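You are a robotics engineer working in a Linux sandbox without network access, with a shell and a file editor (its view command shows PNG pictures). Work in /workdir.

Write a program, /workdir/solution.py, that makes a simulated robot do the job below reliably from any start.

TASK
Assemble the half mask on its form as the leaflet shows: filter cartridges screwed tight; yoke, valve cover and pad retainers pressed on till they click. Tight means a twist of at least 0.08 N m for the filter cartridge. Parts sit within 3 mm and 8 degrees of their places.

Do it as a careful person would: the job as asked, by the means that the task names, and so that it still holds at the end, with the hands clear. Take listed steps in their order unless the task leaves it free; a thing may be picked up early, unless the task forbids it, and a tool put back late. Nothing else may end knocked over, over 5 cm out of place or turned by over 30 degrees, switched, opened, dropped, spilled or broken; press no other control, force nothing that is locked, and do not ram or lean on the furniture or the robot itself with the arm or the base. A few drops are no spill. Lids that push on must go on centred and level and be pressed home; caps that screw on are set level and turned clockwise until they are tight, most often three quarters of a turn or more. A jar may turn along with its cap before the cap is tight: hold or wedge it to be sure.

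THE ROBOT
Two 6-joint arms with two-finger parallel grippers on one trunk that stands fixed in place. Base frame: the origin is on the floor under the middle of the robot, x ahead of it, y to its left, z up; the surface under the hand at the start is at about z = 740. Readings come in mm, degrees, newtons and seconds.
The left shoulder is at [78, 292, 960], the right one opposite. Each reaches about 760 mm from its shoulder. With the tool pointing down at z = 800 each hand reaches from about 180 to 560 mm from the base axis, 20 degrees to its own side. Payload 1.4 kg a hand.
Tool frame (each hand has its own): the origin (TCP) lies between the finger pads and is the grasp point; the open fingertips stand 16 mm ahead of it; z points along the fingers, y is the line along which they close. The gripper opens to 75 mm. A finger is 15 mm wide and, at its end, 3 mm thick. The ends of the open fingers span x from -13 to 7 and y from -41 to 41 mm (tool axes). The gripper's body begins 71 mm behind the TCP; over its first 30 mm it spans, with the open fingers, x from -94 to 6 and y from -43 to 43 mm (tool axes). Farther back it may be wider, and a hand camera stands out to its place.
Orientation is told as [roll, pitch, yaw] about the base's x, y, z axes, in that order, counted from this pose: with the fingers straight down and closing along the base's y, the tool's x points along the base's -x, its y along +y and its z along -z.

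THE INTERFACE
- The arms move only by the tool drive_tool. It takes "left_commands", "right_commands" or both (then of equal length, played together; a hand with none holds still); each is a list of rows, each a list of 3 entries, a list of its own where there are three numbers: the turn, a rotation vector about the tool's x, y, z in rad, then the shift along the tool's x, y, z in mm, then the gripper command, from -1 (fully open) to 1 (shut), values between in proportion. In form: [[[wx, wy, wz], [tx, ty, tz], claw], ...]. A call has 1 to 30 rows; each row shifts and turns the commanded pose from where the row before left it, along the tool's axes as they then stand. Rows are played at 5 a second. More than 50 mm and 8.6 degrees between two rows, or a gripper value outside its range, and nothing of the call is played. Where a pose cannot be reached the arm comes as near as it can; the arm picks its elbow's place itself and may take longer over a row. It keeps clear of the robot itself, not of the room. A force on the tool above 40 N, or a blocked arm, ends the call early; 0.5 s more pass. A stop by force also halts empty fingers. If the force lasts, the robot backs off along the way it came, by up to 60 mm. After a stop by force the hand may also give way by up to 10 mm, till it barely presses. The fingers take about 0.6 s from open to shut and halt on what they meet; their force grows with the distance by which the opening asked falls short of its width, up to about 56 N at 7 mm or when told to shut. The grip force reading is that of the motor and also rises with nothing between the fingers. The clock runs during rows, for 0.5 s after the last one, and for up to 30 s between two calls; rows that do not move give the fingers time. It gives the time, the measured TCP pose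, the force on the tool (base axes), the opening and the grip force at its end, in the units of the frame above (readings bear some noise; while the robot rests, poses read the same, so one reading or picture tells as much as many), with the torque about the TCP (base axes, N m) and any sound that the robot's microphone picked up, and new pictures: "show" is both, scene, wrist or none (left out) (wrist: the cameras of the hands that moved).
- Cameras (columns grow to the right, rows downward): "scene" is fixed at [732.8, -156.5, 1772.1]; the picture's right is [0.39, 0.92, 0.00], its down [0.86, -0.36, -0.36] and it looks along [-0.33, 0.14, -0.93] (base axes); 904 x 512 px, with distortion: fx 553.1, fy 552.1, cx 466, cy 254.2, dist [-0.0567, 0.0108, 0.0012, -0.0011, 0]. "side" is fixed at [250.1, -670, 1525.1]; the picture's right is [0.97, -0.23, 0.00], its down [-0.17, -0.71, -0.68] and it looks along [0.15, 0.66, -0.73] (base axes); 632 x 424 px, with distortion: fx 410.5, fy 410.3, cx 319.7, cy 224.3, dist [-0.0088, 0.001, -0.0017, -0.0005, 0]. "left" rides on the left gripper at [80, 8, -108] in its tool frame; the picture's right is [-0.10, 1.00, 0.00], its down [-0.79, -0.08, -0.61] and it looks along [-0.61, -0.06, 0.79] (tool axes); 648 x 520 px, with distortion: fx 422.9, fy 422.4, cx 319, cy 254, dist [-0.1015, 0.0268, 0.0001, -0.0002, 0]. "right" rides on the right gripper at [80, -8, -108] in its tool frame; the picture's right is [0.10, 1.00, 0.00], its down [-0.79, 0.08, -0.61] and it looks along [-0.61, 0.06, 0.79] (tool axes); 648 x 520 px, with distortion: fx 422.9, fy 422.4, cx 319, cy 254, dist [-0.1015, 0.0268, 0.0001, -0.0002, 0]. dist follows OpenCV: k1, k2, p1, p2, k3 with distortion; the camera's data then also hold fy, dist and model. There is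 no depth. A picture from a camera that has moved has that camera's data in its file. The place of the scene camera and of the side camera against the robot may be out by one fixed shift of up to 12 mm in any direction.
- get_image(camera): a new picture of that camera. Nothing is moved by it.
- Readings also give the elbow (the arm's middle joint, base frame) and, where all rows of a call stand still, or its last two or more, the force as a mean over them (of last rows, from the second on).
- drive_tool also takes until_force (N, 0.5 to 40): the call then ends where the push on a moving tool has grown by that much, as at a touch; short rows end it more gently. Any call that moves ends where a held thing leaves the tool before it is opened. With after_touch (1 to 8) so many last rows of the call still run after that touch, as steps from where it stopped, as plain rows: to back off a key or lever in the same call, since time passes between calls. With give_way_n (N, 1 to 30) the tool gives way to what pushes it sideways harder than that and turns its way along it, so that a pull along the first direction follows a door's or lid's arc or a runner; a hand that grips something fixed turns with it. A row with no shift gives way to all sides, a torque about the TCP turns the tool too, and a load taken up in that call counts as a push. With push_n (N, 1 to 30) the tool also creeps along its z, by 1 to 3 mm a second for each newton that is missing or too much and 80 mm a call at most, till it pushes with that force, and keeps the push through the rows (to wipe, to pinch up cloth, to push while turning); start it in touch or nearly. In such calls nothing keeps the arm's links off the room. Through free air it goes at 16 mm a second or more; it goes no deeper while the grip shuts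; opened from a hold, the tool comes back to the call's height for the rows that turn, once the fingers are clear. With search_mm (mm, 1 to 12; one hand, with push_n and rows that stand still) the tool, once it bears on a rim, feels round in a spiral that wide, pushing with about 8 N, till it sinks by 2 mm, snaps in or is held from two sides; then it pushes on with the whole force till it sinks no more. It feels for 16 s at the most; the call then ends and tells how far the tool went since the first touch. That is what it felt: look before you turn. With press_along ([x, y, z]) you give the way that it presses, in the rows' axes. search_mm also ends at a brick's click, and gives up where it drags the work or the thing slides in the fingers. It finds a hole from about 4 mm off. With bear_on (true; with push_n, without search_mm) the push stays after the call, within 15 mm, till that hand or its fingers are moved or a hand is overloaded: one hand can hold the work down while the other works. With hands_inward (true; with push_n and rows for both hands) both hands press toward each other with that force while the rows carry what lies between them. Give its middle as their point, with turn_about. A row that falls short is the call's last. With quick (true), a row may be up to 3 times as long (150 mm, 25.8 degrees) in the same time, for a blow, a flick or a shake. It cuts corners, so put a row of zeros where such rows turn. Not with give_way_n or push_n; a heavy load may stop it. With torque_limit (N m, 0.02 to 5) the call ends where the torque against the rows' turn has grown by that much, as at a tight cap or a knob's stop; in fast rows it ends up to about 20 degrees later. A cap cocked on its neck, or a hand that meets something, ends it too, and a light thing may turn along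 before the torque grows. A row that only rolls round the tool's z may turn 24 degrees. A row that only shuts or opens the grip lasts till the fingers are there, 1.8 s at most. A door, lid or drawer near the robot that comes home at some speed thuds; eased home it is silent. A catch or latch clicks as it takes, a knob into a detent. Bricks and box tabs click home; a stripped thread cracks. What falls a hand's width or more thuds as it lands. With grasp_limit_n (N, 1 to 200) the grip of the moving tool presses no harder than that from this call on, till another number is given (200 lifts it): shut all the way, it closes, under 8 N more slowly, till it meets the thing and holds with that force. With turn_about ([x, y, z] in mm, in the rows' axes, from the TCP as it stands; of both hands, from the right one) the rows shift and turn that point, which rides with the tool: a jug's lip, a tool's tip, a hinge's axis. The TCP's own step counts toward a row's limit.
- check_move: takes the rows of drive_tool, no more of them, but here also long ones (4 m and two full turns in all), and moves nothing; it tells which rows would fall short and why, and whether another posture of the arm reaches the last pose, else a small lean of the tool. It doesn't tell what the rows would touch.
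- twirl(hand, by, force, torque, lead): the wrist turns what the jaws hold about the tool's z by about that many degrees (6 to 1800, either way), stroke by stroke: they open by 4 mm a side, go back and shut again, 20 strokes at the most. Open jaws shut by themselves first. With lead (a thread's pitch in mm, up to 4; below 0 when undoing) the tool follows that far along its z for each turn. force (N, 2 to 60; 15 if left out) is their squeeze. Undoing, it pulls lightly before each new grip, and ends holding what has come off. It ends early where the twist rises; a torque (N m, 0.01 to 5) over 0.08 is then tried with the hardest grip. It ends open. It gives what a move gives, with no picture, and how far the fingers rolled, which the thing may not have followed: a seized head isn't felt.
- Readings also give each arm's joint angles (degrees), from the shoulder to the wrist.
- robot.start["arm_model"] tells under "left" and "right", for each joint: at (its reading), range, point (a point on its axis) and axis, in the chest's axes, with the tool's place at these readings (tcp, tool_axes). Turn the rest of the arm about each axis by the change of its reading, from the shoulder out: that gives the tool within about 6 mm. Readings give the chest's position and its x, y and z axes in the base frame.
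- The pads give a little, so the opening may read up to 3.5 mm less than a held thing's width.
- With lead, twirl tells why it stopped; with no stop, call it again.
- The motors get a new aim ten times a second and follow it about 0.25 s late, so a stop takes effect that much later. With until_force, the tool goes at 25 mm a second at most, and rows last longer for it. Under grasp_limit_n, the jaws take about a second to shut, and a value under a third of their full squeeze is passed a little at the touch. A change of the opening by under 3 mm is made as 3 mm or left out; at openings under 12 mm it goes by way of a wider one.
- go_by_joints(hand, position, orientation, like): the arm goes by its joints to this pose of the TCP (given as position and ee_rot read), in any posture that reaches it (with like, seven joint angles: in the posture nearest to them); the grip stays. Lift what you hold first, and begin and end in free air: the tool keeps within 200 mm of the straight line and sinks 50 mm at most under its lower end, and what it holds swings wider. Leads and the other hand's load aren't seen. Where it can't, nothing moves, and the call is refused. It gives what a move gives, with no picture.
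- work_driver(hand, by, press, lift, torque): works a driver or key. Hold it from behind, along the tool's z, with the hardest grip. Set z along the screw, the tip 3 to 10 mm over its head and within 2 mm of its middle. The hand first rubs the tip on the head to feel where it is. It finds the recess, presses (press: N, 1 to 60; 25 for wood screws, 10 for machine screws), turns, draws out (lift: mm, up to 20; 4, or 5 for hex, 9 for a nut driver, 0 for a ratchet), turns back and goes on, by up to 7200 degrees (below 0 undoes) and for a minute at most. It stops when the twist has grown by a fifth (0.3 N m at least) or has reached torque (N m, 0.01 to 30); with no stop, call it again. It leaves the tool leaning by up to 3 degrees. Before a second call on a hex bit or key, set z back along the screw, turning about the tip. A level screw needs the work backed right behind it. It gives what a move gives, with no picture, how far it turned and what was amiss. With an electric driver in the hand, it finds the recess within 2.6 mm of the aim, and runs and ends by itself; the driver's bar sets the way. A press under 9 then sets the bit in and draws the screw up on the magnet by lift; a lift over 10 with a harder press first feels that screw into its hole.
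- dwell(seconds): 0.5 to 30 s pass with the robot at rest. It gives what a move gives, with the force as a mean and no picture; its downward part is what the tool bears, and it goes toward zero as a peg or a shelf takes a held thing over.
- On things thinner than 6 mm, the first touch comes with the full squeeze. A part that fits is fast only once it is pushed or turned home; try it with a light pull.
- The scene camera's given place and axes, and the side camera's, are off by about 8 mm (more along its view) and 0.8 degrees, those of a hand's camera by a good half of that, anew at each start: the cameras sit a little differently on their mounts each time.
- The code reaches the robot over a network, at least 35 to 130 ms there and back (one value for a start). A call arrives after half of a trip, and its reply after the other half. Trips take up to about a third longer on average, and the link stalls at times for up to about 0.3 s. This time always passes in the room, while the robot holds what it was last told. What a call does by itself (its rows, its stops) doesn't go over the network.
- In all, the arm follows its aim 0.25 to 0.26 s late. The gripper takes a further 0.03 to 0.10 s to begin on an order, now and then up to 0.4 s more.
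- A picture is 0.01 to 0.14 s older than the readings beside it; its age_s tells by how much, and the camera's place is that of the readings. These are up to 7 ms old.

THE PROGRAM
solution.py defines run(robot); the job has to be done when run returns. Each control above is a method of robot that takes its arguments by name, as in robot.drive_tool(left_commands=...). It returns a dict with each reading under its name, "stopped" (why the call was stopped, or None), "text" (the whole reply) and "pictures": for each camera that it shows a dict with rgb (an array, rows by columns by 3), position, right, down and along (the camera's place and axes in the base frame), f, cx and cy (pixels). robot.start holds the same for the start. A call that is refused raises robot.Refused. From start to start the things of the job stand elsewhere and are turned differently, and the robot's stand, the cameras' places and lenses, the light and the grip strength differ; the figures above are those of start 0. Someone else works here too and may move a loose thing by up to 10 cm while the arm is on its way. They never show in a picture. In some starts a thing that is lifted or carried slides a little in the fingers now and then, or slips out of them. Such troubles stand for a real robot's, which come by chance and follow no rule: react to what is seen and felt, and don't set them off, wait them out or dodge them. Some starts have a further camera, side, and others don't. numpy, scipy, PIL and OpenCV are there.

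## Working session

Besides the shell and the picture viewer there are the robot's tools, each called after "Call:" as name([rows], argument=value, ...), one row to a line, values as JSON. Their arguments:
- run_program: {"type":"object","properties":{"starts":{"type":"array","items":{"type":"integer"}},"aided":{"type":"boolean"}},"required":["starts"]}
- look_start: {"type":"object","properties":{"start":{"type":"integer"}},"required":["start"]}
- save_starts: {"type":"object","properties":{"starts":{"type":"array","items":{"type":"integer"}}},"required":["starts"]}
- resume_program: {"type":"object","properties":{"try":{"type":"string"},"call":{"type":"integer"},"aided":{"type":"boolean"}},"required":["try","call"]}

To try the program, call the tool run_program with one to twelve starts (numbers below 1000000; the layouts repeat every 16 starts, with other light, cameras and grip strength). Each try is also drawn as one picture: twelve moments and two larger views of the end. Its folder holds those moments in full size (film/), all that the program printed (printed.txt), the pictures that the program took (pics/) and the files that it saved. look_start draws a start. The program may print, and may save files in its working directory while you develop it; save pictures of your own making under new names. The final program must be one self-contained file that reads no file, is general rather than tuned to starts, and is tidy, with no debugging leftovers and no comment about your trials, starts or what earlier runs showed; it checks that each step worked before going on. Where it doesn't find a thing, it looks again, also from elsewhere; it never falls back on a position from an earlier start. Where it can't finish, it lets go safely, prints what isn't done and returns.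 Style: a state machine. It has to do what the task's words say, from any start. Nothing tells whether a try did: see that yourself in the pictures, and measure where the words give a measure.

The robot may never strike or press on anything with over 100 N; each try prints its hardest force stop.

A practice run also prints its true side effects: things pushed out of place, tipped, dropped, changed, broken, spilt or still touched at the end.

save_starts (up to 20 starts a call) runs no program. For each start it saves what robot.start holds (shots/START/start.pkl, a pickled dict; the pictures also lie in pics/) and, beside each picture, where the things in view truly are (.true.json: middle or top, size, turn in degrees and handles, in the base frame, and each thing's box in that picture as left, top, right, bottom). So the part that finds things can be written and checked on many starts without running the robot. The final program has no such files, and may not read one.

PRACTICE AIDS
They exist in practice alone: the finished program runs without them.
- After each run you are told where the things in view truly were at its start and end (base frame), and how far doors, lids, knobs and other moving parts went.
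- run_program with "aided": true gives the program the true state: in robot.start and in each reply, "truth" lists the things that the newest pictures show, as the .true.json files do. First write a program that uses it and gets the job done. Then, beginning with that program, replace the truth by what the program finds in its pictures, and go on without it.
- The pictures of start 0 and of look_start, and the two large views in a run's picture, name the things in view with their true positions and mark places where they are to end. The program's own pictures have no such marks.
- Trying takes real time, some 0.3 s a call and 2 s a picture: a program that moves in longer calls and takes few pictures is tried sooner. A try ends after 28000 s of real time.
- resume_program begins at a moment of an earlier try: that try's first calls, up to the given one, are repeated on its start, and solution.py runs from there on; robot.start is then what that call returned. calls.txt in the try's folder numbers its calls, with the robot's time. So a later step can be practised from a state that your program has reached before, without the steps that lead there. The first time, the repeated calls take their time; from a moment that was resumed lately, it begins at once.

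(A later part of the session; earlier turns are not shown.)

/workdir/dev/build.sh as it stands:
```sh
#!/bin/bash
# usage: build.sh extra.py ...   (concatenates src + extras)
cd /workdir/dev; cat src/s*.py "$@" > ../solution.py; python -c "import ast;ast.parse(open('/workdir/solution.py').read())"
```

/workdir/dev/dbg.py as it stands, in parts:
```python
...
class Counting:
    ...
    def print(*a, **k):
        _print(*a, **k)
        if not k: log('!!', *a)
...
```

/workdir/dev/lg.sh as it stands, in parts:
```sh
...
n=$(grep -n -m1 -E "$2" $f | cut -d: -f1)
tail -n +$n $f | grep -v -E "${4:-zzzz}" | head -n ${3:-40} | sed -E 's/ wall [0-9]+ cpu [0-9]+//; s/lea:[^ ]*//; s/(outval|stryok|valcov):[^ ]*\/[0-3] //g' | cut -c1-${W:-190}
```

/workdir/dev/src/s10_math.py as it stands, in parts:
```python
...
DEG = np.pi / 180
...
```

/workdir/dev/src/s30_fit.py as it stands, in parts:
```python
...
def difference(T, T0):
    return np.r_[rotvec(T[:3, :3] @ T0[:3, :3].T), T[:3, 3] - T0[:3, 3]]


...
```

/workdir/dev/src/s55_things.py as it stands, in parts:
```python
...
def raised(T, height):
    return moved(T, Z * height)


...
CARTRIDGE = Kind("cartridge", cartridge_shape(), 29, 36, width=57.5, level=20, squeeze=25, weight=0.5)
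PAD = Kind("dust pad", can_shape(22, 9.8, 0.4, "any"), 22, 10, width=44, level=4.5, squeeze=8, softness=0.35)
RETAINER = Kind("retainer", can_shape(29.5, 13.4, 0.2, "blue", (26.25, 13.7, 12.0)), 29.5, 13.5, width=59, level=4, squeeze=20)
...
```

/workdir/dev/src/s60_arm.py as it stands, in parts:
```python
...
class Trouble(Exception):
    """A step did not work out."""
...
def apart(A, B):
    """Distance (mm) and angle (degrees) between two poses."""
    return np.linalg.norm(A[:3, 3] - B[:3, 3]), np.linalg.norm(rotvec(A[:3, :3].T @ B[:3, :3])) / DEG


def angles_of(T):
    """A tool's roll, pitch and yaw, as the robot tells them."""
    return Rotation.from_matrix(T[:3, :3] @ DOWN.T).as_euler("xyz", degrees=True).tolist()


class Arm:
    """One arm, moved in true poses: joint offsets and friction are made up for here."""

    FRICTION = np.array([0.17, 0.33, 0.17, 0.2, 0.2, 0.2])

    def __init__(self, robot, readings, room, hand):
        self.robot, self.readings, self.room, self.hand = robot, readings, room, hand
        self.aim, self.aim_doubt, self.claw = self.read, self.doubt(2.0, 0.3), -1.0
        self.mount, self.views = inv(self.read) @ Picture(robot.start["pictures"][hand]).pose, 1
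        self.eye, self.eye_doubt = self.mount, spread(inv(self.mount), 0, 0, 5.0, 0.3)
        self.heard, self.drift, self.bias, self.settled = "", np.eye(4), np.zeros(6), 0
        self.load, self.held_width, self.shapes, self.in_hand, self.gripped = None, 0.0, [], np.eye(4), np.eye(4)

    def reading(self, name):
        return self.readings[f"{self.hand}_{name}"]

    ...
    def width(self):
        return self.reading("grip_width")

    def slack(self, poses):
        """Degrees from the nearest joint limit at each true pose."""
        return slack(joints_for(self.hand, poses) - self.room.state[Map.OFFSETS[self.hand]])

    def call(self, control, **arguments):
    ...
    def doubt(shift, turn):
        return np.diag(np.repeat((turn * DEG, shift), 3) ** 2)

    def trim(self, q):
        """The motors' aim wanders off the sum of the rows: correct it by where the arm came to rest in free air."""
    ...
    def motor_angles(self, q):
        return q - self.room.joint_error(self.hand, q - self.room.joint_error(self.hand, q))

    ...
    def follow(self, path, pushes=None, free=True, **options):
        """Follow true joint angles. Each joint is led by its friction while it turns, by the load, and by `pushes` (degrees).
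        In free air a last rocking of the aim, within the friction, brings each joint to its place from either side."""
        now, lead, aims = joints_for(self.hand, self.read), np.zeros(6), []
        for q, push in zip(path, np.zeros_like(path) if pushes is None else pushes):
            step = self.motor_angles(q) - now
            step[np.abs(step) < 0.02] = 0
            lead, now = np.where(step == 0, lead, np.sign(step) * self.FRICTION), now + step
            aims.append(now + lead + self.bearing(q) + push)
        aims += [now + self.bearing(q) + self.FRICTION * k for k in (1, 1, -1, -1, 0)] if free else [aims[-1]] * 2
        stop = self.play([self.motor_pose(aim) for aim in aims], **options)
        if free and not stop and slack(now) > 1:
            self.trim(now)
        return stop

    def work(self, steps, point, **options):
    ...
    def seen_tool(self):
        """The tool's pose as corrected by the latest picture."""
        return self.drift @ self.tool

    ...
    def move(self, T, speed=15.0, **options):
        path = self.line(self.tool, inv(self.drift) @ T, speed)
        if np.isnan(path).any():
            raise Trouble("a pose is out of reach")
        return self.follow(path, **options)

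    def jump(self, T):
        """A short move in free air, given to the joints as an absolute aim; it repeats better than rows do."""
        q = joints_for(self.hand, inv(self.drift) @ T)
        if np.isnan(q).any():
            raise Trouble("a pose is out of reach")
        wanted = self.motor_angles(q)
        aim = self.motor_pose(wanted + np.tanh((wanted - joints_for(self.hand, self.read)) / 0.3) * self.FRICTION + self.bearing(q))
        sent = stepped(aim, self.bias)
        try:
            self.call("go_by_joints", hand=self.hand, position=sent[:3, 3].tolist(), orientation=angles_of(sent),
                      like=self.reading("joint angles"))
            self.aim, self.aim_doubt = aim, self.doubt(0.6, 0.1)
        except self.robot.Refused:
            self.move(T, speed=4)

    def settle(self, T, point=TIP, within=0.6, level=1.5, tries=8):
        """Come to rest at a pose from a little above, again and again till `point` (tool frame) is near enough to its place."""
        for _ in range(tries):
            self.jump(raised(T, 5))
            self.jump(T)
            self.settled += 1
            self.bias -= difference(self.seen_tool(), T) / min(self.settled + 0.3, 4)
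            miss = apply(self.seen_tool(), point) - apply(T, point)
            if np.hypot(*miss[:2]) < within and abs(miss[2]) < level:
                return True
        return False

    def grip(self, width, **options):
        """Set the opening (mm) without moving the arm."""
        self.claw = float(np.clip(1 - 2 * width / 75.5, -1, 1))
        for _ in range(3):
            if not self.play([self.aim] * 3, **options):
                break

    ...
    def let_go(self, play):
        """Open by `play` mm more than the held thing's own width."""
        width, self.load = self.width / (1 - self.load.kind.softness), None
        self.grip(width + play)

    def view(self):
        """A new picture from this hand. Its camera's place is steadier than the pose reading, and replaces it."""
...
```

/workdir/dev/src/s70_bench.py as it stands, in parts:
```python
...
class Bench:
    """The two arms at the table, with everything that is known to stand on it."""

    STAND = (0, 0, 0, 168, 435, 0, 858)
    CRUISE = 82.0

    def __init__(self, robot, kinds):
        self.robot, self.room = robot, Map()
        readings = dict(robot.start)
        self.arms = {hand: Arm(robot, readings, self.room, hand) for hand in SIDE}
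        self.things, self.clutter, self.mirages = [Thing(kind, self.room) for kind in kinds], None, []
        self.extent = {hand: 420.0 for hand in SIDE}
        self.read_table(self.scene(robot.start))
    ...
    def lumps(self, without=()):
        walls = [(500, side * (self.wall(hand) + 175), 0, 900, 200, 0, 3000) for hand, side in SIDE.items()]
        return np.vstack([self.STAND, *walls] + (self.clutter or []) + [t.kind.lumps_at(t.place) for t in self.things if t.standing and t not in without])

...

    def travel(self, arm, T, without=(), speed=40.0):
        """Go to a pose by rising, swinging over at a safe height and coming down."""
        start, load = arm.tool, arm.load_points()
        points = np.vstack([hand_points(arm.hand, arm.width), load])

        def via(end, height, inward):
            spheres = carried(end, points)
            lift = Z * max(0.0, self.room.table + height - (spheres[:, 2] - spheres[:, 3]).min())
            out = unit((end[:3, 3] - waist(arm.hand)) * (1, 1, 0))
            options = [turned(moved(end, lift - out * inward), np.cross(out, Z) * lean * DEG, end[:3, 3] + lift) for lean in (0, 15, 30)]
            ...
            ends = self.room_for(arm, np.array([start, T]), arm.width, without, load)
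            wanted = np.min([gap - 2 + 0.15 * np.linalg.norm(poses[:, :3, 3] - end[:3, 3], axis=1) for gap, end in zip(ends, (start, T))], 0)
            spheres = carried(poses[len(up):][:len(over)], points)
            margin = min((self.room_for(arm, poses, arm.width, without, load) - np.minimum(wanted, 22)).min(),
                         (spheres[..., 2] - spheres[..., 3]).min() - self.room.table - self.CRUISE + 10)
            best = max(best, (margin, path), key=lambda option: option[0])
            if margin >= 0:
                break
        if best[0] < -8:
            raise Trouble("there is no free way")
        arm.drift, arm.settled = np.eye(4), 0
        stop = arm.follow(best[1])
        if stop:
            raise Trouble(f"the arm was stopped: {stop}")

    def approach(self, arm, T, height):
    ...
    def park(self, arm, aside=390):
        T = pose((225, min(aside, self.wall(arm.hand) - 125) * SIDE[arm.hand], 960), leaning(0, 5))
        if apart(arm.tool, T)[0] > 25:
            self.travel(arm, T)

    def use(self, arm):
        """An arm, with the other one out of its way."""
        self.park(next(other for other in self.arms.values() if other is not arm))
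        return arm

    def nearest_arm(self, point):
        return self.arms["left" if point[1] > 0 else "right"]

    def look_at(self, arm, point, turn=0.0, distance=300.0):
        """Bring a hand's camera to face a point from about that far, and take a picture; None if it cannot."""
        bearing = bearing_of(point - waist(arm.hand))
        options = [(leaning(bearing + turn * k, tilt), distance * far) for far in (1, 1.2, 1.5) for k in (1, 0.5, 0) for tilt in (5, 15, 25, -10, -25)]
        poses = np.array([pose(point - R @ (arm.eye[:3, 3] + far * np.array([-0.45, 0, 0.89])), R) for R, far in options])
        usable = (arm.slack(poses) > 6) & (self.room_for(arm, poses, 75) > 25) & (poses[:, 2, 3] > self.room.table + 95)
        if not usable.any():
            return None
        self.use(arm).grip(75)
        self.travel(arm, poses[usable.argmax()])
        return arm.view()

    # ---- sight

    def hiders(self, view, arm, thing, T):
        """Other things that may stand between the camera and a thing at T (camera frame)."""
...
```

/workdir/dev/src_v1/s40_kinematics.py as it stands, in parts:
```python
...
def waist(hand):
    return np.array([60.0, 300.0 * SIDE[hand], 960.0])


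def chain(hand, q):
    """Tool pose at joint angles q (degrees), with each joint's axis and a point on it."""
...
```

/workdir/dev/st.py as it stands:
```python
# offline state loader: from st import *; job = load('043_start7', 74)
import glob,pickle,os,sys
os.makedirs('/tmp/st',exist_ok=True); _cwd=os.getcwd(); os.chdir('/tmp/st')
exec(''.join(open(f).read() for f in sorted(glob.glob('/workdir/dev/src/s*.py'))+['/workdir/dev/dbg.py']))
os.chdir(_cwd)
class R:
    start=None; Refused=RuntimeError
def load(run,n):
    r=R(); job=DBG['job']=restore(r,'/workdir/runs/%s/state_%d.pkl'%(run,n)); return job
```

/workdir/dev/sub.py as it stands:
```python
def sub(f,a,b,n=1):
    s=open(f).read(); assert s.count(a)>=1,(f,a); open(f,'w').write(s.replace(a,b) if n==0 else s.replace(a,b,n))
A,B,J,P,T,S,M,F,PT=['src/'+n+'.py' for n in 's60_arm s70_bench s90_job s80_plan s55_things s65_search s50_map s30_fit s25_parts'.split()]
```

View /tmp/v.png

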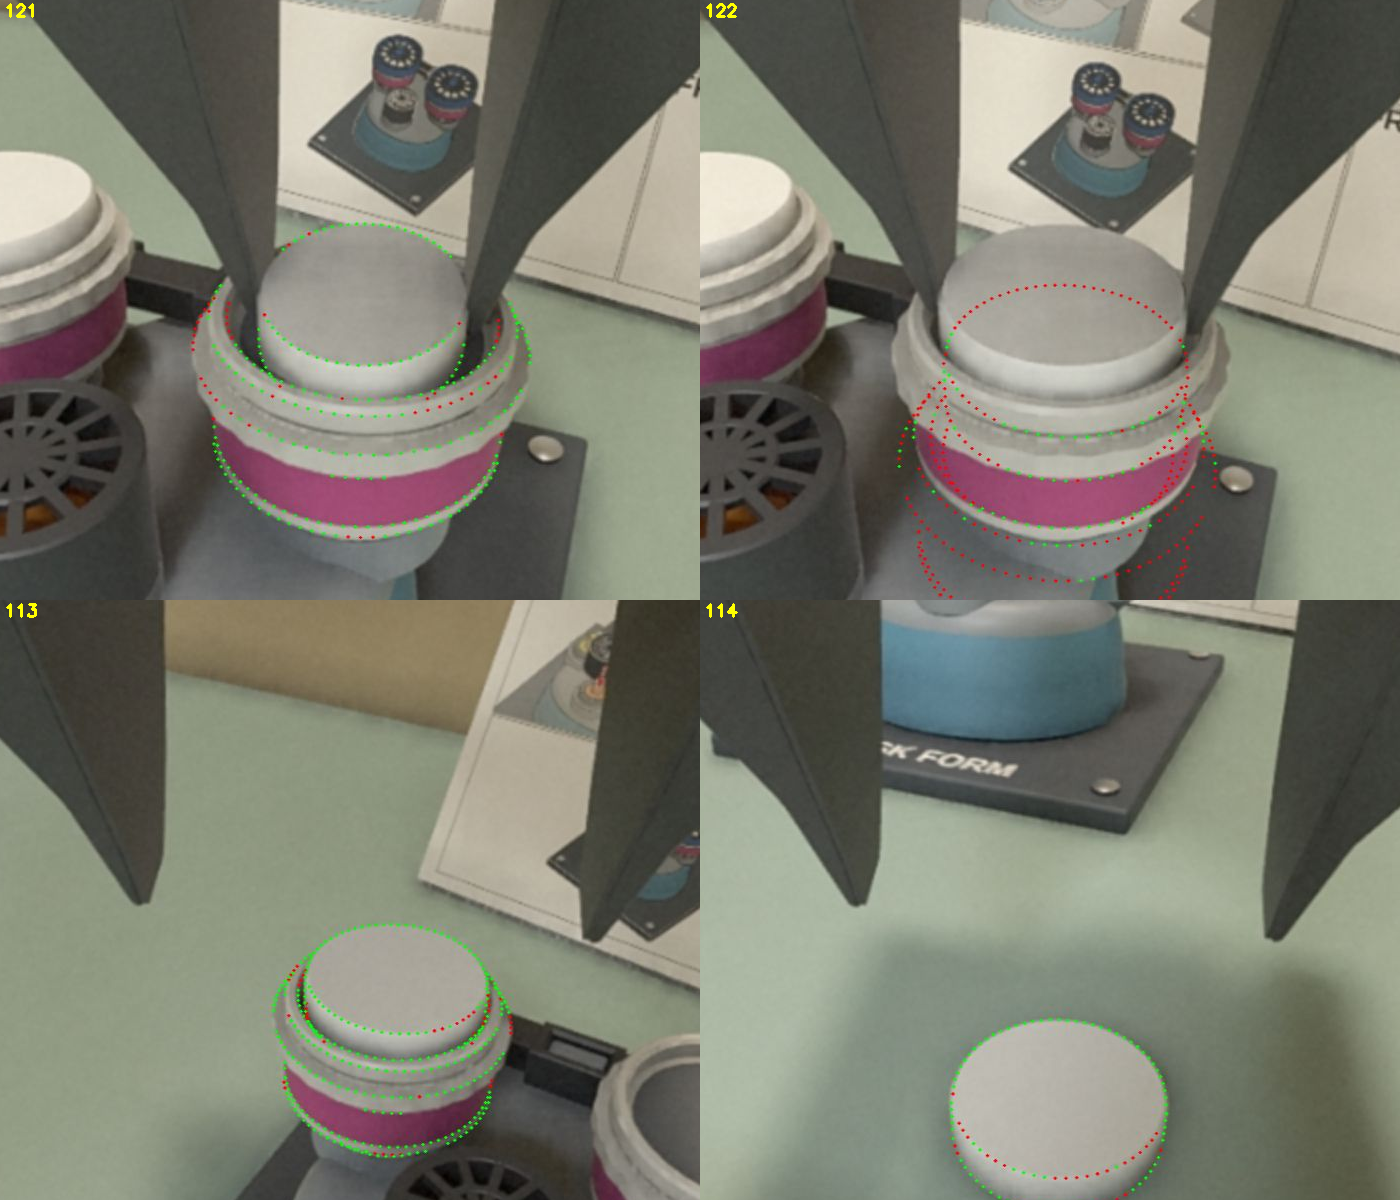

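```bash
cd /workdir/dev; grep -n -i -B3 -A1 "reach" /workdir/runs/045_start[023]/log.txt | sed -E 's/ wall [0-9]+ cpu [0-9]+//; s/\| .*//; s/.workdir.runs.045_//' | cut -c1-330 | head -40; python - <<'E'
from st import *
for r,n in (('045_start6',587),('045_start0',354),('045_start2',396),('045_start3',376),('045_start5',278),('045_start7',366)):
    j=load(r,n); print([np.r_[a.bias[:3]/DEG,a.bias[3:]].round(1) for a in j.bench.arms.values()])
E
```

```text
start2/log.txt-410-!! INSPECT: the cartridge is not on its seat
start2/log.txt-411-== c638 t895 RECOVER cartridge right 
start2/log.txt-412-== c640 t898 SURVEY cartridge right 
start2/log.txt:413:  t=920 c649 reply {'left hand out of reach, approached as far as the arm can': "row 7 (row 7: the arm would meet the robot's body; short by 22.0 mm and 4.0 degrees)"}
start2/log.txt:414:!! SURVEY: the arm was stopped: left hand out of reach, approached as far as the arm can
start2/log.txt-415-  things form fix 543,-130 
start2/log.txt-416-== c649 t920 RECOVER cartridge right 
start2/log.txt-417-== c651 t922 SURVEY cartridge right 
start2/log.txt:418:  t=942 c660 reply {'left hand out of reach, approached as far as the arm can': "row 7 (row 7: the arm would meet the robot's body; short by 19.0 mm and 3.0 degrees)"}
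start2/log.txt:419:!! SURVEY: the arm was stopped: left hand out of reach, approached as far as the arm can
start2/log.txt-420-  things form fix 543,-130 
start2/log.txt-421-== c660 t942 RECOVER cartridge right 
start2/log.txt-422-== c662 t944 SURVEY cartridge right 
start2/log.txt:423:  t=964 c671 reply {'left hand out of reach, approached as far as the arm can': "row 7 (row 7: the arm would meet the robot's body; short by 21.0 mm and 3.0 degrees)"}
start2/log.txt:424:!! SURVEY: the arm was stopped: left hand out of reach, approached as far as the arm can
start2/log.txt-425-  things form fix 543,-130 
start2/log.txt-426-== c671 t964 RECOVER cartridge right 
start2/log.txt-427-== c673 t966 SURVEY cartridge right 
start2/log.txt:428:  t=986 c682 reply {'left hand out of reach, approached as far as the arm can': "row 7 (row 7: the arm would meet the robot's body; short by 20.0 mm and 3.0 degrees)"}
start2/log.txt:429:!! SURVEY: the arm was stopped: left hand out of reach, approached as far as the arm can
start2/log.txt-430-  things form fix 543,-130 
--
start3/log.txt-286-!! INSPECT: the cartridge is not on its seat
start3/log.txt-287-== c422 t640 RECOVER cartridge right 
start3/log.txt-288-== c424 t643 SURVEY cartridge right 
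start3/log.txt:289:  t=672 c437 reply {'left hand out of reach, approached as far as the arm can': "row 2 (row 2: the arm would meet the robot's body; short by 26.0 mm and 0.0 degrees)"}
start3/log.txt:290:!! SURVEY: the arm was stopped: left hand out of reach, approached as far as the arm can
start3/log.txt-291-  things form fix 563,-105 
start3/log.txt-292-== c437 t672 RECOVER cartridge right 
start3/log.txt-293-== c439 t674 SURVEY cartridge right 
start3/log.txt:294:  t=700 c452 reply {'left hand out of reach, approached as far as the arm can': "row 2 (row 2: the arm would meet the robot's body; short by 25.0 mm and 0.0 degrees)"}
start3/log.txt:295:!! SURVEY: the arm was stopped: left hand out of reach, approached as far as the arm can
start3/log.txt-296-  things form fix 563,-105 
--
start3/log.txt-339-!! OFFER: the cartridge slipped out of the fingers
start3/log.txt-340-== c555 t850 RECOVER cartridge right 
start3/log.txt-341-== c558 t856 SURVEY cartridge right 
start3/log.txt:342:  t=884 c571 reply {'left hand out of reach, approached as far as the arm can': "row 2 (row 2: the arm would meet the robot's body; short by 25.0 mm and 0.0 degrees)"}
start3/log.txt:343:!! SURVEY: the arm was stopped: left hand out of reach, approached as far as the arm can
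start3/log.txt-344-  things form fix 563,-105 
[array([-0. , -0. ,  0. ,  0.2, -0.2, -0.8]), array([-0.1,  0.2,  0.1, -0.9, -0.5, -1.2])]
[array([ 0.2,  0.1,  0. ,  0.1,  1.2, -1. ]), array([ 0. , -0.2, -0. ,  0.4, -0.1,  1.9])]
[array([ 0. ,  0.1, -0. , -1. , -0.7, -1. ]), array([ 0.2, -0.4,  0. ,  0.5,  0.7,  3.8])]
[array([ 0.1, -0.2,  0.1, -0.1,  0. , -0.6]), array([-0.1,  0.3, -0.2, -0.8, -0.1, -2.3])]
[array([0. , 0. , 0.1, 0.1, 0.5, 1. ]), array([0., 0., 0., 0., 0., 0.])]
[array([ 0. ,  0.2,  0.1, -0.8, -0.8, -2.4]), array([ 0.1,  0.1,  0. , -0.2,  0.1, -0.2])]
```

```bash
cd /workdir/dev; python - <<'E'
from st import *
for r,n in (('045_start2',640),('045_start3',424)):
    j=load(r,n); b=j.bench
    Arm.grip=lambda *a,**k:None; Arm.view=lambda s:None
    def follow(self,path,*a,**k):
        P=np.array([chain(self.hand,q)[0] for q in path]); cam=P[:,:3,:3]@[83,0,-112]+P[:,:3,3]
        d=np.hypot(*(cam-waist(self.hand))[:,:2].T); k=d.argmin()
        print('  ',self.hand,'rows',len(path),'end',P[-1,:3,3].round(),path[-1].round(),'min cam',d[k].round(),cam[k].round(),k)
        T=chain(self.hand,self.motor_angles(path[-1]))[0]; self.readings.update({self.hand+'_position':T[:3,3],self.hand+'_ee_rot':angles_of(T)})
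    Arm.follow=follow
    for aside in (390,170):
        for a in b.arms.values(): b.park(a,aside)
    for y,x in itertools.product((420,140,-140),(360,620)):
        print(x,y); b.look_at(b.nearest_arm((x,y)),np.array([x,y,740.]),distance=380)
E
grep -E '^(64[0-9]) ' /workdir/runs/045_start2/calls.txt | tr '\n' ';'; echo; grep -E '^(42[4-9]|43[0-7]) ' /workdir/runs/045_start3/calls.txt | tr '\n' ';'
```

```text
   right rows 15 end [ 225. -390.  960.] [-25. -14. 121.  69.  88. -25.] min cam 116.0 [ 133. -390. 1064.] 14
   left rows 10 end [225. 170. 960.] [ 34.  -9. 117.  68.  93.  34.] min cam 87.0 [ 143.  328. 1067.] 2
   right rows 12 end [ 225. -170.  960.] [ 34.  -9. 117.  68.  93.  34.] min cam 99.0 [ 158. -318. 1066.] 4
360 420
   right rows 12 end [ 225. -390.  960.] [-25. -14. 121.  69.  88. -25.] min cam 99.0 [ 158. -318. 1066.] 6
   left rows 11 end [202. 349. 909.] [-18. -44. 149.  50.  92.   3.] min cam 28.0 [ 88. 303. 976.] 9
620 420
   left rows 9 end [ 306.  345. 1026.] [-10. -17. 109.  63.  91.   2.] min cam 28.0 [ 88. 303. 976.] 0
360 140
   left rows 9 end [264. 183. 958.] [ 30.  -3. 112.  66.  90.   2.] min cam 128.0 [ 186.  319. 1093.] 0
620 140
   left rows 10 end [482. 172. 937.] [17. 34. 69. 62. 90.  1.] min cam 143.0 [ 182.  226. 1063.] 0
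360 -140
   left rows 13 end [225. 354. 960.] [-16. -17. 123.  69.  89. -15.] min cam 90.0 [ 133.  354. 1064.] 11
   right rows 11 end [ 262. -182.  952.] [ 30.  -3. 113.  65.  90.   2.] min cam 116.0 [ 133. -390. 1064.] 0
620 -140
   right rows 10 end [ 482. -170.  930.] [17. 34. 70. 60. 90.  1.] min cam 142.0 [ 181. -226. 1056.] 0
   right rows 17 end [ 225. -390.  960.] [-25. -14. 121.  69.  88. -25.] min cam 116.0 [ 133. -390. 1064.] 15
   left rows 11 end [225. 170. 960.] [ 34.  -9. 117.  68.  93.  34.] min cam 92.0 [ 149.  323. 1064.] 3
   right rows 12 end [ 225. -170.  960.] [ 34.  -9. 117.  68.  93.  34.] min cam 99.0 [ 158. -318. 1066.] 4
360 420
   right rows 12 end [ 225. -390.  960.] [-25. -14. 121.  69.  88. -25.] min cam 99.0 [ 158. -318. 1066.] 6
   left rows 11 end [195. 350. 905.] [-20. -46. 150.  51.  91.   2.] min cam 22.0 [ 81. 305. 972.] 9
620 420
   left rows 10 end [387. 367. 952.] [-11.   1. 111.  43.  90.   1.] min cam 22.0 [ 81. 305. 972.] 0
360 140
   left rows 10 end [260. 190. 956.] [ 29.  -4. 113.  66.  90.   1.] min cam 136.0 [ 178.  233. 1061.] 8
620 140
   left rows 10 end [477. 177. 934.] [16. 33. 72. 60. 90.  0.] min cam 136.0 [ 178.  233. 1061.] 0
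360 -140
   left rows 13 end [225. 369. 960.] [-20. -16. 122.  69.  88. -19.] min cam 100.0 [ 133.  369. 1064.] 11
   right rows 11 end [ 259. -182.  954.] [ 30.  -4. 113.  65.  90.   2.] min cam 115.0 [ 148. -375. 1064.] 2
620 -140
   right rows 10 end [ 478. -169.  931.] [17. 34. 71. 60. 90.  1.] min cam 139.0 [ 177. -225. 1058.] 0
640 897.8 s drive_tool;641 902.8 s drive_tool;642 902.8 s get_image;643 907.0 s drive_tool;644 911.0 s drive_tool;645 911.0 s get_image;646 915.8 s drive_tool;647 916.6 s drive_tool;648 917.7 s drive_tool;649 919.7 s drive_tool;
424 642.9 s drive_tool;425 648.6 s drive_tool;426 648.7 s get_image;427 653.2 s drive_tool;428 657.2 s drive_tool;429 657.4 s get_image;430 662.2 s drive_tool;431 663.0 s drive_tool;432 664.4 s drive_tool;433 668.2 s drive_tool;434 668.4 s get_image;435 669.7 s drive_tool;436 670.9 s drive_tool;437 672.0 s drive_tool;
```

```bash
cd /workdir/dev; python - <<'E'
from sub import *
sub(B,"""    STAND = (0, 0, 0, 168, 435, 0, 858)
""","""    STAND = [(0, 0, 0, 168, 435, 0, 858), (60, 300, 0, 0, 0, 50, 1010), (60, -300, 0, 0, 0, 50, 1010)]
""")
sub(B,"np.vstack([self.STAND, *walls] + (self.clutter","np.vstack(self.STAND + walls + (self.clutter")
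sub(B,"""        stop = arm.follow(best[1])
        if stop:
            raise Trouble(f"the arm was stopped: {stop}")
""","""        arm.follow(best[1])
""")
sub(B,"""        self.use(arm).grip(75)
        self.travel(arm, poses[usable.argmax()])
        return arm.view()
""","""        self.use(arm).grip(75)
        way = next((way for way in (self.way(arm, T) for T in poses[usable][:4]) if way is not None), None)
        if way is None:
            return None
        arm.go(way)
        return arm.view()
""")
sub(B,'''    def travel(self, arm, T, without=(), speed=40.0):
        """Go to a pose by rising, swinging over at a safe height and coming down."""''','''    def way(self, arm, T, without=(), speed=40.0):
        """Joint angles that lead to a pose by rising, swinging over at a safe height and coming down; None if there is no free way."""''')
sub(B,"""        if best[0] < -8:
            raise Trouble("there is no free way")
        arm.drift, arm.settled = np.eye(4), 0
        arm.follow(best[1])
""","""        return best[1] if best[0] > -8 else None

    def travel(self, arm, T):
        way = self.way(arm, T)
        if way is None:
            raise Trouble("there is no free way")
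        arm.go(way)
""")
sub(B,"""        if not usable.any():
            return None
""","")
sub(A,"""        if free and not stop and slack(now) > 1:
            self.trim(now)
        return stop
""","""        if free and stop:
            raise Trouble(f"the arm was stopped: {stop}")
        if free and slack(now) > 1:
            self.trim(now)
        return stop

    def go(self, way):
        \"\"\"Follow a long way, after which the last picture's correction no longer holds.\"\"\"
        self.drift, self.settled = np.eye(4), 0
        self.follow(way)
""")
sub(A,"""            self.call("go_by_joints", hand=self.hand, position=sent[:3, 3].tolist(), orientation=angles_of(sent),
                      like=self.reading("joint angles"))
            self.aim, self.aim_doubt = aim, self.doubt(0.6, 0.1)
        except self.robot.Refused:
            self.move(T, speed=4)
""","""            reply = self.call("go_by_joints", hand=self.hand, position=sent[:3, 3].tolist(), orientation=angles_of(sent),
                              like=self.reading("joint angles"))
        except self.robot.Refused:
            return self.move(T, speed=4)
        if reply["stopped"] or apart(self.seen_tool(), T)[0] > 11:
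            self.aim, self.aim_doubt, self.bias = self.read, self.doubt(10.0, 2.0), np.zeros(6)
            raise Trouble("something is in the hand's way")
        self.aim, self.aim_doubt = aim, self.doubt(0.6, 0.1)
""")
sub(A,"""        for _ in range(tries):
            self.jump(raised(T, 5))
            self.jump(T)
            self.settled += 1
            self.bias -= difference(self.seen_tool(), T) / min(self.settled + 0.3, 4)
""","""        if apart(self.seen_tool(), raised(T, 5))[0] > 14:
            self.move(raised(T, 9), speed=7)
        for _ in range(tries):
            self.jump(raised(T, 5))
            self.jump(T)
            self.settled += 1
            self.bias = np.clip(self.bias - difference(self.seen_tool(), T) / min(self.settled + 0.3, 4), -self.MOST_BIAS, self.MOST_BIAS)
""")
sub(A,"""    FRICTION = np.array([0.17, 0.33, 0.17, 0.2, 0.2, 0.2])
""","""    FRICTION = np.array([0.17, 0.33, 0.17, 0.2, 0.2, 0.2])
    MOST_BIAS = np.array([0.6 * DEG] * 3 + [3, 3, 5])
""")
sub(A,'''        """Open by `play` mm more than the held thing's own width."""
        width, self.load = self.width / (1 - self.load.kind.softness), None
        self.grip(width + play)
''','''        """Open by `play` mm more than the held thing's own width; fingers that jam inside a rim rise out of it."""
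        width, self.load = min(self.width / (1 - self.load.kind.softness) + play, 75), None
        for _ in range(3):
            self.grip(width)
            if self.width > width - 4:
                return
            self.grip(self.width - 3.5)
            self.move(raised(self.seen_tool(), 2.5), speed=1.5, free=False)
''')
sub(T,"width=44, level=4.5,","width=44, level=5.5,")
E
grep -n "travel(" src/*.py | cut -c1-150; ./build.sh dbg.py cfg.py; cat cfg.py
```

```text
src/s70_bench.py:93:    def travel(self, arm, T):
src/s70_bench.py:104:        self.travel(arm, raised(T, heights[0]))
src/s70_bench.py:116:            self.travel(arm, T)
STOP_AFTER = lambda job: sum(s.troubles for s in job.seats) > 6
```

Call:
run_program(starts=[0,2,3,5,6,7], aided=true)

```text
start 0: the program ran to its end; ended at 1093 s after 658 calls; force stops 0; side effects: none; picture: runs/046_start0/film.png
truly, at the start (base frame, mm): mask facepiece middle [589.0, 153.0, 773.0], turned -89.0 degrees; inlet valve middle [447.0, 154.0, 748.0], turned 134.0 degrees; inlet valve middle [475.0, 327.0, 748.0], turned -105.0 degrees; outlet valve middle [601.0, 334.0, 748.0], turned -16.0 degrees; dust pad middle [479.0, -238.0, 745.0], turned -161.0 degrees; dust pad middle [655.0, -242.0, 745.0], turned -25.0 degrees; valve cover middle [478.0, 404.0, 752.0], turned -105.0 degrees; strap yoke middle [436.0, 254.0, 746.0], turned 157.0 degrees; filter cartridge middle [302.0, 35.0, 758.0], turned 129.0 degrees; pad retainer middle [370.0, -371.0, 747.0], turned -13.0 degrees; filter cartridge middle [318.0, -79.0, 758.0], turned 15.0 degrees; pad retainer middle [554.0, -184.0, 747.0], turned 179.0 degrees
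truly, at the end (base frame, mm): mask facepiece middle [554.0, -20.0, 783.0], turned -90.0 degrees; inlet valve middle [556.0, 20.0, 820.0], turned 128.0 degrees; inlet valve middle [556.0, -59.0, 820.0], turned -141.0 degrees; outlet valve middle [514.0, -20.0, 820.0], turned -51.0 degrees; dust pad middle [556.0, 20.0, 844.0], turned -135.0 degrees; dust pad middle [556.0, -59.0, 844.0], turned -10.0 degrees; valve cover middle [514.0, -20.0, 821.0], turned -155.0 degrees; strap yoke middle [595.0, -19.0, 808.0], turned 91.0 degrees; filter cartridge middle [556.0, 20.0, 826.0], turned -82.0 degrees; pad retainer middle [556.0, -60.0, 845.0], turned 27.0 degrees; filter cartridge middle [556.0, -60.0, 826.0], turned 165.0 degrees; pad retainer middle [556.0, 20.0, 845.0], turned -161.0 degrees; yellow wedge middle [493.0, -609.0, 753.0], turned 180.0 degrees

start 2: the program ran to its end; ended at 1229 s after 822 calls; force stops 0; side effects: none; picture: runs/046_start2/film.png
truly, at the start (base frame, mm): mask facepiece middle [633.0, 300.0, 773.0], turned 149.0 degrees; inlet valve middle [327.0, 161.0, 748.0], turned -161.0 degrees; inlet valve middle [446.0, 60.0, 748.0], turned 131.0 degrees; outlet valve middle [335.0, -32.0, 748.0], turned -93.0 degrees; dust pad middle [288.0, -360.0, 745.0], turned -158.0 degrees; dust pad middle [359.0, -157.0, 745.0], turned -48.0 degrees; valve cover middle [373.0, 268.0, 752.0], turned 112.0 degrees; strap yoke middle [429.0, -10.0, 746.0], turned -168.0 degrees; filter cartridge middle [326.0, -487.0, 758.0], turned -140.0 degrees; pad retainer middle [625.0, -466.0, 747.0], turned -179.0 degrees; filter cartridge middle [360.0, -580.0, 758.0], turned -178.0 degrees; pad retainer middle [575.0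, -328.0, 747.0], turned 55.0 degrees
truly, at the end (base frame, mm): mask facepiece middle [554.0, -120.0, 783.0], turned -91.0 degrees; inlet valve middle [556.0, -160.0, 820.0], turned 146.0 degrees; inlet valve middle [557.0, -81.0, 820.0], turned 101.0 degrees; outlet valve middle [515.0, -120.0, 820.0], turned -119.0 degrees; dust pad middle [555.0, -161.0, 844.0], turned -84.0 degrees; dust pad middle [558.0, -81.0, 844.0], turned -55.0 degrees; valve cover middle [514.0, -119.0, 821.0], turned 61.0 degrees; strap yoke middle [595.0, -121.0, 808.0], turned -91.0 degrees; filter cartridge middle [555.0, -160.0, 826.0], turned 78.0 degrees; pad retainer middle [555.0, -160.0, 845.0], turned -149.0 degrees; filter cartridge middle [557.0, -80.0, 826.0], turned 65.0 degrees; pad retainer middle [557.0, -80.0, 845.0], turned 90.0 degrees
SCREW: something is in the hand's way

start 3: the program ran to its end; ended at 1296 s after 833 calls; force stops 1, the hardest at 40 N; side effects: hm ring r is still touched; picture: runs/046_start3/film.png
truly, at the start (base frame, mm): mask facepiece middle [572.0, 56.0, 773.0], turned -156.0 degrees; inlet valve middle [638.0, 265.0, 748.0], turned 142.0 degrees; inlet valve middle [495.0, -227.0, 748.0], turned 132.0 degrees; outlet valve middle [521.0, 258.0, 748.0], turned 155.0 degrees; dust pad middle [389.0, -171.0, 745.0], turned -22.0 degrees; dust pad middle [330.0, -295.0, 745.0], turned -136.0 degrees; valve cover middle [322.0, 153.0, 752.0], turned 65.0 degrees; strap yoke middle [683.0, 183.0, 746.0], turned -162.0 degrees; filter cartridge middle [571.0, -432.0, 758.0], turned -112.0 degrees; pad retainer middle [513.0, -299.0, 747.0], turned 121.0 degrees; filter cartridge middle [368.0, -75.0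, 758.0], turned -174.0 degrees; pad retainer middle [729.0, -427.0, 747.0], turned -69.0 degrees; yellow wedge middle [493.0, -709.0, 753.0], turned 180.0 degrees
truly, at the end (base frame, mm): mask facepiece middle [554.0, -120.0, 783.0], turned -91.0 degrees; inlet valve middle [555.0, -160.0, 820.0], turned 64.0 degrees; inlet valve middle [557.0, -81.0, 820.0], turned 157.0 degrees; outlet valve middle [514.0, -119.0, 820.0], turned 116.0 degrees; dust pad middle [557.0, -81.0, 844.0], turned -14.0 degrees; dust pad middle [556.0, -161.0, 844.0], turned -110.0 degrees; valve cover middle [514.0, -119.0, 821.0], turned 30.0 degrees; strap yoke middle [595.0, -121.0, 808.0], turned 88.0 degrees; filter cartridge middle [555.0, -160.0, 826.0], turned 88.0 degrees; pad retainer middle [557.0, -80.0, 845.0], turned 152.0 degrees; filter cartridge middle [557.0, -80.0, 826.0], turned -8.0 degrees; pad retainer middle [719.0, -425.0, 861.0], turned -69.0 degrees; teal wedge middle [723.0, -709.0, 753.0], turned 180.0 degrees; red wedge middle [590.0, -709.0, 753.0], turned 0.0 degrees; leaflet middle [821.0, -82.0, 873.0], turned -78.0 degrees; yellow wedge middle [493.0, -709.0, 753.0], turned 180.0 degrees
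FETCH: the inlet valve is not where it was
STAGE: the retainer cannot be set down
RECOVER: there is no room for the retainer
RECOVER: there is no room for the retainer
RECOVER: there is no room for the retainer
RECOVER: there is no room for the retainer
RECOVER: there is no room for the retainer

start 5: the program ran to its end; ended at 1227 s after 764 calls; force stops 0; side effects: none; picture: runs/046_start5/film.png
truly, at the start (base frame, mm): mask facepiece middle [326.0, 177.0, 773.0], turned -85.0 degrees; inlet valve middle [362.0, 288.0, 748.0], turned 16.0 degrees; inlet valve middle [475.0, 474.0, 748.0], turned -10.0 degrees; outlet valve middle [266.0, 282.0, 748.0], turned 108.0 degrees; dust pad middle [441.0, 37.0, 745.0], turned -65.0 degrees; dust pad middle [491.0, -53.0, 745.0], turned 95.0 degrees; valve cover middle [630.0, 423.0, 752.0], turned -81.0 degrees; strap yoke middle [540.0, 315.0, 746.0], turned 8.0 degrees; filter cartridge middle [618.0, 11.0, 758.0], turned -122.0 degrees; pad retainer middle [422.0, -255.0, 747.0], turned -45.0 degrees; filter cartridge middle [328.0, 55.0, 758.0], turned 41.0 degrees; pad retainer middle [566.0, -236.0, 747.0], turned 31.0 degrees; yellow wedge middle [493.0, -409.0, 753.0], turned 180.0 degrees; red wedge middle [475.0, -522.0, 753.0], turned -3.0 degrees; red wedge middle [590.0, -409.0, 753.0], turned 0.0 degrees; yellow wedge middle [493.0, -635.0, 753.0], turned -177.0 degrees
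truly, at the end (base frame, mm): mask facepiece middle [555.0, 180.0, 783.0], turned -91.0 degrees; inlet valve middle [555.0, 140.0, 820.0], turned -11.0 degrees; inlet valve middle [558.0, 220.0, 820.0], turned -40.0 degrees; outlet valve middle [515.0, 180.0, 820.0], turned 136.0 degrees; dust pad middle [557.0, 221.0, 844.0], turned -43.0 degrees; dust pad middle [556.0, 139.0, 844.0], turned 110.0 degrees; valve cover middle [515.0, 180.0, 821.0], turned -106.0 degrees; strap yoke middle [596.0, 179.0, 808.0], turned -92.0 degrees; filter cartridge middle [556.0, 140.0, 826.0], turned 81.0 degrees; pad retainer middle [557.0, 220.0, 845.0], turned 29.0 degrees; filter cartridge middle [557.0, 220.0, 826.0], turned -85.0 degrees; pad retainer middle [556.0, 140.0, 845.0], turned 81.0 degrees; yellow wedge middle [493.0, -409.0, 753.0], turned 180.0 degrees; red wedge middle [475.0, -522.0, 753.0], turned -3.0 degrees; yellow wedge middle [493.0, -635.0, 753.0], turned -177.0 degrees; red wedge middle [590.0, -409.0, 753.0], turned 0.0 degrees

start 6: the program ran to its end; ended at 1122 s after 765 calls; force stops 0; side effects: none; picture: runs/046_start6/film.png
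truly, at the start (base frame, mm): mask facepiece middle [584.0, 98.0, 773.0], turned -93.0 degrees; inlet valve middle [474.0, 23.0, 748.0], turned 118.0 degrees; inlet valve middle [416.0, 12.0, 748.0], turned -50.0 degrees; outlet valve middle [517.0, 232.0, 748.0], turned 135.0 degrees; dust pad middle [379.0, -85.0, 745.0], turned 36.0 degrees; dust pad middle [336.0, -224.0, 745.0], turned -86.0 degrees; valve cover middle [344.0, -3.0, 752.0], turned 90.0 degrees; strap yoke middle [325.0, 112.0, 746.0], turned -60.0 degrees; filter cartridge middle [470.0, -255.0, 758.0], turned -6.0 degrees; pad retainer middle [241.0, -309.0, 747.0], turned 74.0 degrees; filter cartridge middle [478.0, -375.0, 758.0], turned 152.0 degrees; pad retainer middle [597.0, -337.0, 747.0], turned 102.0 degrees
truly, at the end (base frame, mm): mask facepiece middle [554.0, -120.0, 783.0], turned -91.0 degrees; inlet valve middle [557.0, -81.0, 820.0], turned 103.0 degrees; inlet valve middle [555.0, -159.0, 820.0], turned -71.0 degrees; outlet valve middle [514.0, -119.0, 820.0], turned 102.0 degrees; dust pad middle [556.0, -81.0, 844.0], turned 30.0 degrees; dust pad middle [555.0, -161.0, 844.0], turned -82.0 degrees; valve cover middle [514.0, -120.0, 821.0], turned 71.0 degrees; strap yoke middle [595.0, -121.0, 808.0], turned -92.0 degrees; filter cartridge middle [555.0, -160.0, 826.0], turned 154.0 degrees; pad retainer middle [555.0, -160.0, 845.0], turned 180.0 degrees; filter cartridge middle [557.0, -80.0, 826.0], turned -2.0 degrees; pad retainer middle [557.0, -80.0, 845.0], turned 127.0 degrees

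start 7: the program ran to its end; ended at 1294 s after 771 calls; force stops 0; side effects: none; picture: runs/046_start7/film.png
truly, at the start (base frame, mm): mask facepiece middle [614.0, 17.0, 773.0], turned 180.0 degrees; inlet valve middle [453.0, 62.0, 748.0], turned -72.0 degrees; inlet valve middle [404.0, -163.0, 748.0], turned -98.0 degrees; outlet valve middle [460.0, 116.0, 748.0], turned -98.0 degrees; dust pad middle [378.0, -573.0, 745.0], turned 83.0 degrees; dust pad middle [476.0, -323.0, 745.0], turned 143.0 degrees; valve cover middle [387.0, 79.0, 752.0], turned -154.0 degrees; strap yoke middle [710.0, 213.0, 746.0], turned 143.0 degrees; filter cartridge middle [431.0, -15.0, 758.0], turned -99.0 degrees; pad retainer middle [395.0, -411.0, 747.0], turned 106.0 degrees; filter cartridge middle [388.0, -266.0, 758.0], turned 74.0 degrees; pad retainer middle [653.0, -435.0, 747.0], turned 107.0 degrees
truly, at the end (base frame, mm): mask facepiece middle [554.0, -170.0, 783.0], turned -91.0 degrees; inlet valve middle [556.0, -211.0, 820.0], turned -113.0 degrees; inlet valve middle [557.0, -130.0, 820.0], turned -107.0 degrees; outlet valve middle [515.0, -170.0, 820.0], turned -126.0 degrees; dust pad middle [555.0, -211.0, 844.0], turned 124.0 degrees; dust pad middle [557.0, -131.0, 844.0], turned 162.0 degrees; valve cover middle [514.0, -169.0, 821.0], turned 174.0 degrees; strap yoke middle [595.0, -171.0, 808.0], turned 89.0 degrees; filter cartridge middle [557.0, -130.0, 826.0], turned 55.0 degrees; pad retainer middle [557.0, -130.0, 845.0], turned 141.0 degrees; filter cartridge middle [555.0, -210.0, 826.0], turned -113.0 degrees; pad retainer middle [556.0, -211.0, 846.0], turned 122.0 degrees; leaflet middle [814.0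, -106.0, 873.0], turned -85.0 degrees
SCREW: the cartridge does not draw down its thread
FETCH: the dust pad is not where it was
PRESS: no hand can push there
PRESS: no hand can push there
PRESS: no hand can push there
PRESS: no hand can push there
PRESS: no hand can push there
```

```bash
cd /workdir/dev; cp -r src bak/src_046; for s in 2 3 7; do echo "--- $s"; grep -n -E '^!!' /workdir/runs/046_start$s/log.txt | cut -c1-120; done; n=$(grep -n -m1 '!! STAGE' /workdir/runs/046_start3/log.txt | cut -d: -f1); sed -n "$((n-16)),$((n+3))p" /workdir/runs/046_start3/log.txt | sed -E 's/ wall [0-9]+ cpu [0-9]+//; s/\| .*//' | cut -c1-200; grep -n 'STOPPED' /workdir/runs/046_start3/log.txt | grep -v torque | cut -c1-200
```

```text
--- 2
327:!! SCREW: something is in the hand's way
--- 3
174:!! FETCH: the inlet valve is not where it was
627:!! STAGE: the retainer cannot be set down
629:!! RECOVER: there is no room for the retainer
631:!! RECOVER: there is no room for the retainer
633:!! RECOVER: there is no room for the retainer
635:!! RECOVER: there is no room for the retainer
637:!! RECOVER: there is no room for the retainer
--- 7
306:!! SCREW: the cartridge does not draw down its thread
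466:!! FETCH: the dust pad is not where it was
618:!! PRESS: no hand can push there
631:!! PRESS: no hand can push there
644:!! PRESS: no hand can push there
657:!! PRESS: no hand can push there
670:!! PRESS: no hand can push there
    v156 see retainer OK s 0.85 n 269 sur 2.3 at [565.5 -65.7 839.3] 0.0 drift [-4.  -1.8 -1.8]
   measure retainer [ 0.42  0.22 -1.3 ]
== c807 t1254 CHOOSE retainer right 
  plan retainer [ 750.03 -410.62] 9.3 right tilt 53.0 w 59 spot [ 380. -120.]
== c807 t1254 FETCH retainer right 
      grip [75.] moved [2.  0.8 3.4]
    v157 see retainer OK s 0.84 n 286 sur 1.1 at [ 749.1 -410.3  738.2] 0.0 drift [ 0.5 -0.   1.3]
      settle True 2 [-1.5  0.1 -2.8]
    v158 see retainer OK s 0.81 n 309 sur 1.1 at [ 748.8 -410.5  738.2] 0.0 drift [0.8 0.2 1.8]
      settle True 2 [-0.5  0.3 -1.1]
    v159 see retainer OK s 0.83 n 255 sur 1.3 at [ 748.8 -410.5  738.2] 0.0 drift [-0.1 -1.   1.7]
      settle True 1 [-0.3 -0.6  0. ]
    v160 see retainer OK s 0.82 n 256 sur 1.5 at [ 748.8 -410.5  738.2] 0.0 drift [-0.2 -1.1  2. ]
      grip [0] moved [-0.7 -0.8 -1.7]
    v161 load retainer OK s 0.85 n 229 sur 2.7 moved [-1.7 -0.1 -0.8] [-0.1  0.1  0.1] w 58.0
== c828 t1282 STAGE retainer right 
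!! STAGE: the retainer cannot be set down
== c828 t1282 RECOVER retainer right 
!! RECOVER: there is no room for the retainer
== c829 t1285 RECOVER retainer right 
559:  t=1172 c747 STOPPED stopped in row 1 (right hand): the force on the tool passed its limit at 40 N (the readings are from after the stop); the commanded pose is now the measured one
```

```bash
cd /workdir/dev; for p in "2 SCREW" "7 SCREW" "7 FETCH" "3 FETCH"; do set -- $p; f=/workdir/runs/046_start$1/log.txt; n=$(grep -n -m1 "!! $2" $f | cut -d: -f1); echo "--- $p"; sed -n "$((n-10)),$((n+2))p" $f | sed -E 's/ wall [0-9]+ cpu [0-9]+//; s/\| .*//' | cut -c1-170; done
```

```text
--- 2 SCREW
   sight [-0.38 -0.06 13.95] [ 0.1  0.  65. ]
      grip [68] moved [1.9 0.4 1.5]
== c425 t576 INSPECT cartridge right 
    v090 see facepiece OK s 0.62 n 188 sur 0.6 at [ 542.2 -129.7  750.4] -1.4 drift [0.5 0.6 0.3]
    v090 see cartridge OK s 0.87 n 333 sur 0.9 at [544.9 -90.  814. ] 0.0 drift [ 0.1  0.4 -0.1]
   measure cartridge [-0.   -0.12  6.18]
== c426 t576 SCREW cartridge right 
    v091 see facepiece OK s 0.58 n 99 sur 4.2 at [ 544.8 -128.7  751. ] -1.2 drift [-4.1 -0.8 -2.4]
    v091 see cartridge OK s 0.88 n 332 sur 4.5 at [549.9 -87.7 815.2] 0.0 drift [-3.1 -0.9 -1.4]
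   measure cartridge [1.27 1.27 4.86]
!! SCREW: something is in the hand's way
== c431 t586 RECOVER cartridge right 
      grip [75] moved [ -1.7   0.2 -13.5]
--- 7 SCREW
   measure cartridge [-0.21  0.09  6.05]
      settle True 1 [-0.3  0.8  0.6]
      grip [0] moved [ 0.1 -0.5 -1.8]
      work 2 [-0. -0. -4.] F [1.3, 0.0, 3.3] T [-0.01, -0.08, -0.01] az 78 None
      work 27 [-0. -0. -4.] F [-1.3, -1.6, 2.6] T [0.09, -0.08, 0.04] az -18 None
      work 2 [-0. -0. -0.] F [0.1, 0.4, -0.5] T [-0.01, -0.03, -0.02] az -18 None
      grip [68] moved [-0.3  0.3  3.7]
    v086 see facepiece FAIL s 0.41 n 68 sur 2.7 at [ 551.7 -177.   750.4] -0.6 drift [-0.4 -0.2 -0.6]
    v086 see cartridge OK s 0.88 n 326 sur 0.6 at [ 554.2 -137.   811.1] 0.0 drift [-0.6 -0.3 -1.9]
   measure cartridge None
!! SCREW: the cartridge does not draw down its thread
== c379 t586 RECOVER cartridge right 
      grip [75] moved [-1.8 -0.8 -2.8]
--- 7 FETCH
  t=955 c550 reply {'stopped in row 4 (right hand)': 'the torque grew by the amount asked; the commanded pose is now the measured one'}
      work 27 [-0. -0. -4.] F [0.4, 0.8, 0.2] T [-0.02, 0.06, 0.0] az 10 stopped in row 4 (right hand): the torque grew by the amount asked; the commanded pose is now the
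      grip [68] moved [-0.5 -0.2 -1.3]
    v109 see facepiece OK s 0.77 n 95 sur 0.8 at [ 551.6 -176.8  750. ] -1.0 drift [-0.4  0.1  0.7]
    v109 see cartridge OK s 0.81 n 335 sur 0.9 at [ 552.9 -216.8  810.7] 0.0 drift [-0.2 -0.   3.2]
   measure cartridge [-0.15 -0.09  0.54]
== c554 t962 CHOOSE dust pad right 
  plan dust pad [ 374.22 -575.32] 26.2 right tilt 23.0 w 44 spot None
== c554 t962 FETCH dust pad right 
    v110 see dust pad FAIL s 0.08 n 103 sur 0.6 at [ 374.2 -575.3  740.4] 0.0 drift [0. 0. 0.]
!! FETCH: the dust pad is not where it was
== c557 t970 RECOVER dust pad right 
      grip [75] moved [ 1.2 -0.7 -0.1]
--- 3 FETCH
== c228 t369 INSPECT outlet valve left 
    v051 see facepiece OK s 0.78 n 509 sur 1.1 at [ 563.3 -105.7  749.6] 1.9 drift [-0.3 -0.5 -1.5]
    v051 see outlet valve OK s 0.81 n 39 sur 0.7 at [ 523.5 -107.   812.4] 0.0 drift [-0.6 -0.  -1. ]
   measure outlet valve [ 0.86 -0.45 -0.25]
== c229 t369 CHOOSE inlet valve left 
  plan inlet valve [ 508.19 -217.03] 19.4 right tilt 26.0 w 9 spot None
== c231 t377 FETCH inlet valve right 
    v052 see inlet valve OK s 0.87 n 67 sur 0.3 at [ 507.6 -216.3  739. ] 0.0 drift [ 0.2 -0.1  0.2]
      settle True 1 [-0.8  0.1 -2.3]
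    v053 see inlet valve FAIL s 0.12 n 67 sur 0.4 at [ 507.6 -216.3  739. ] 0.0 drift [ 0.2 -0.1  0.2]
!! FETCH: the inlet valve is not where it was
== c238 t389 RECOVER inlet valve right 
== c240 t394 SURVEY inlet valve right 
```

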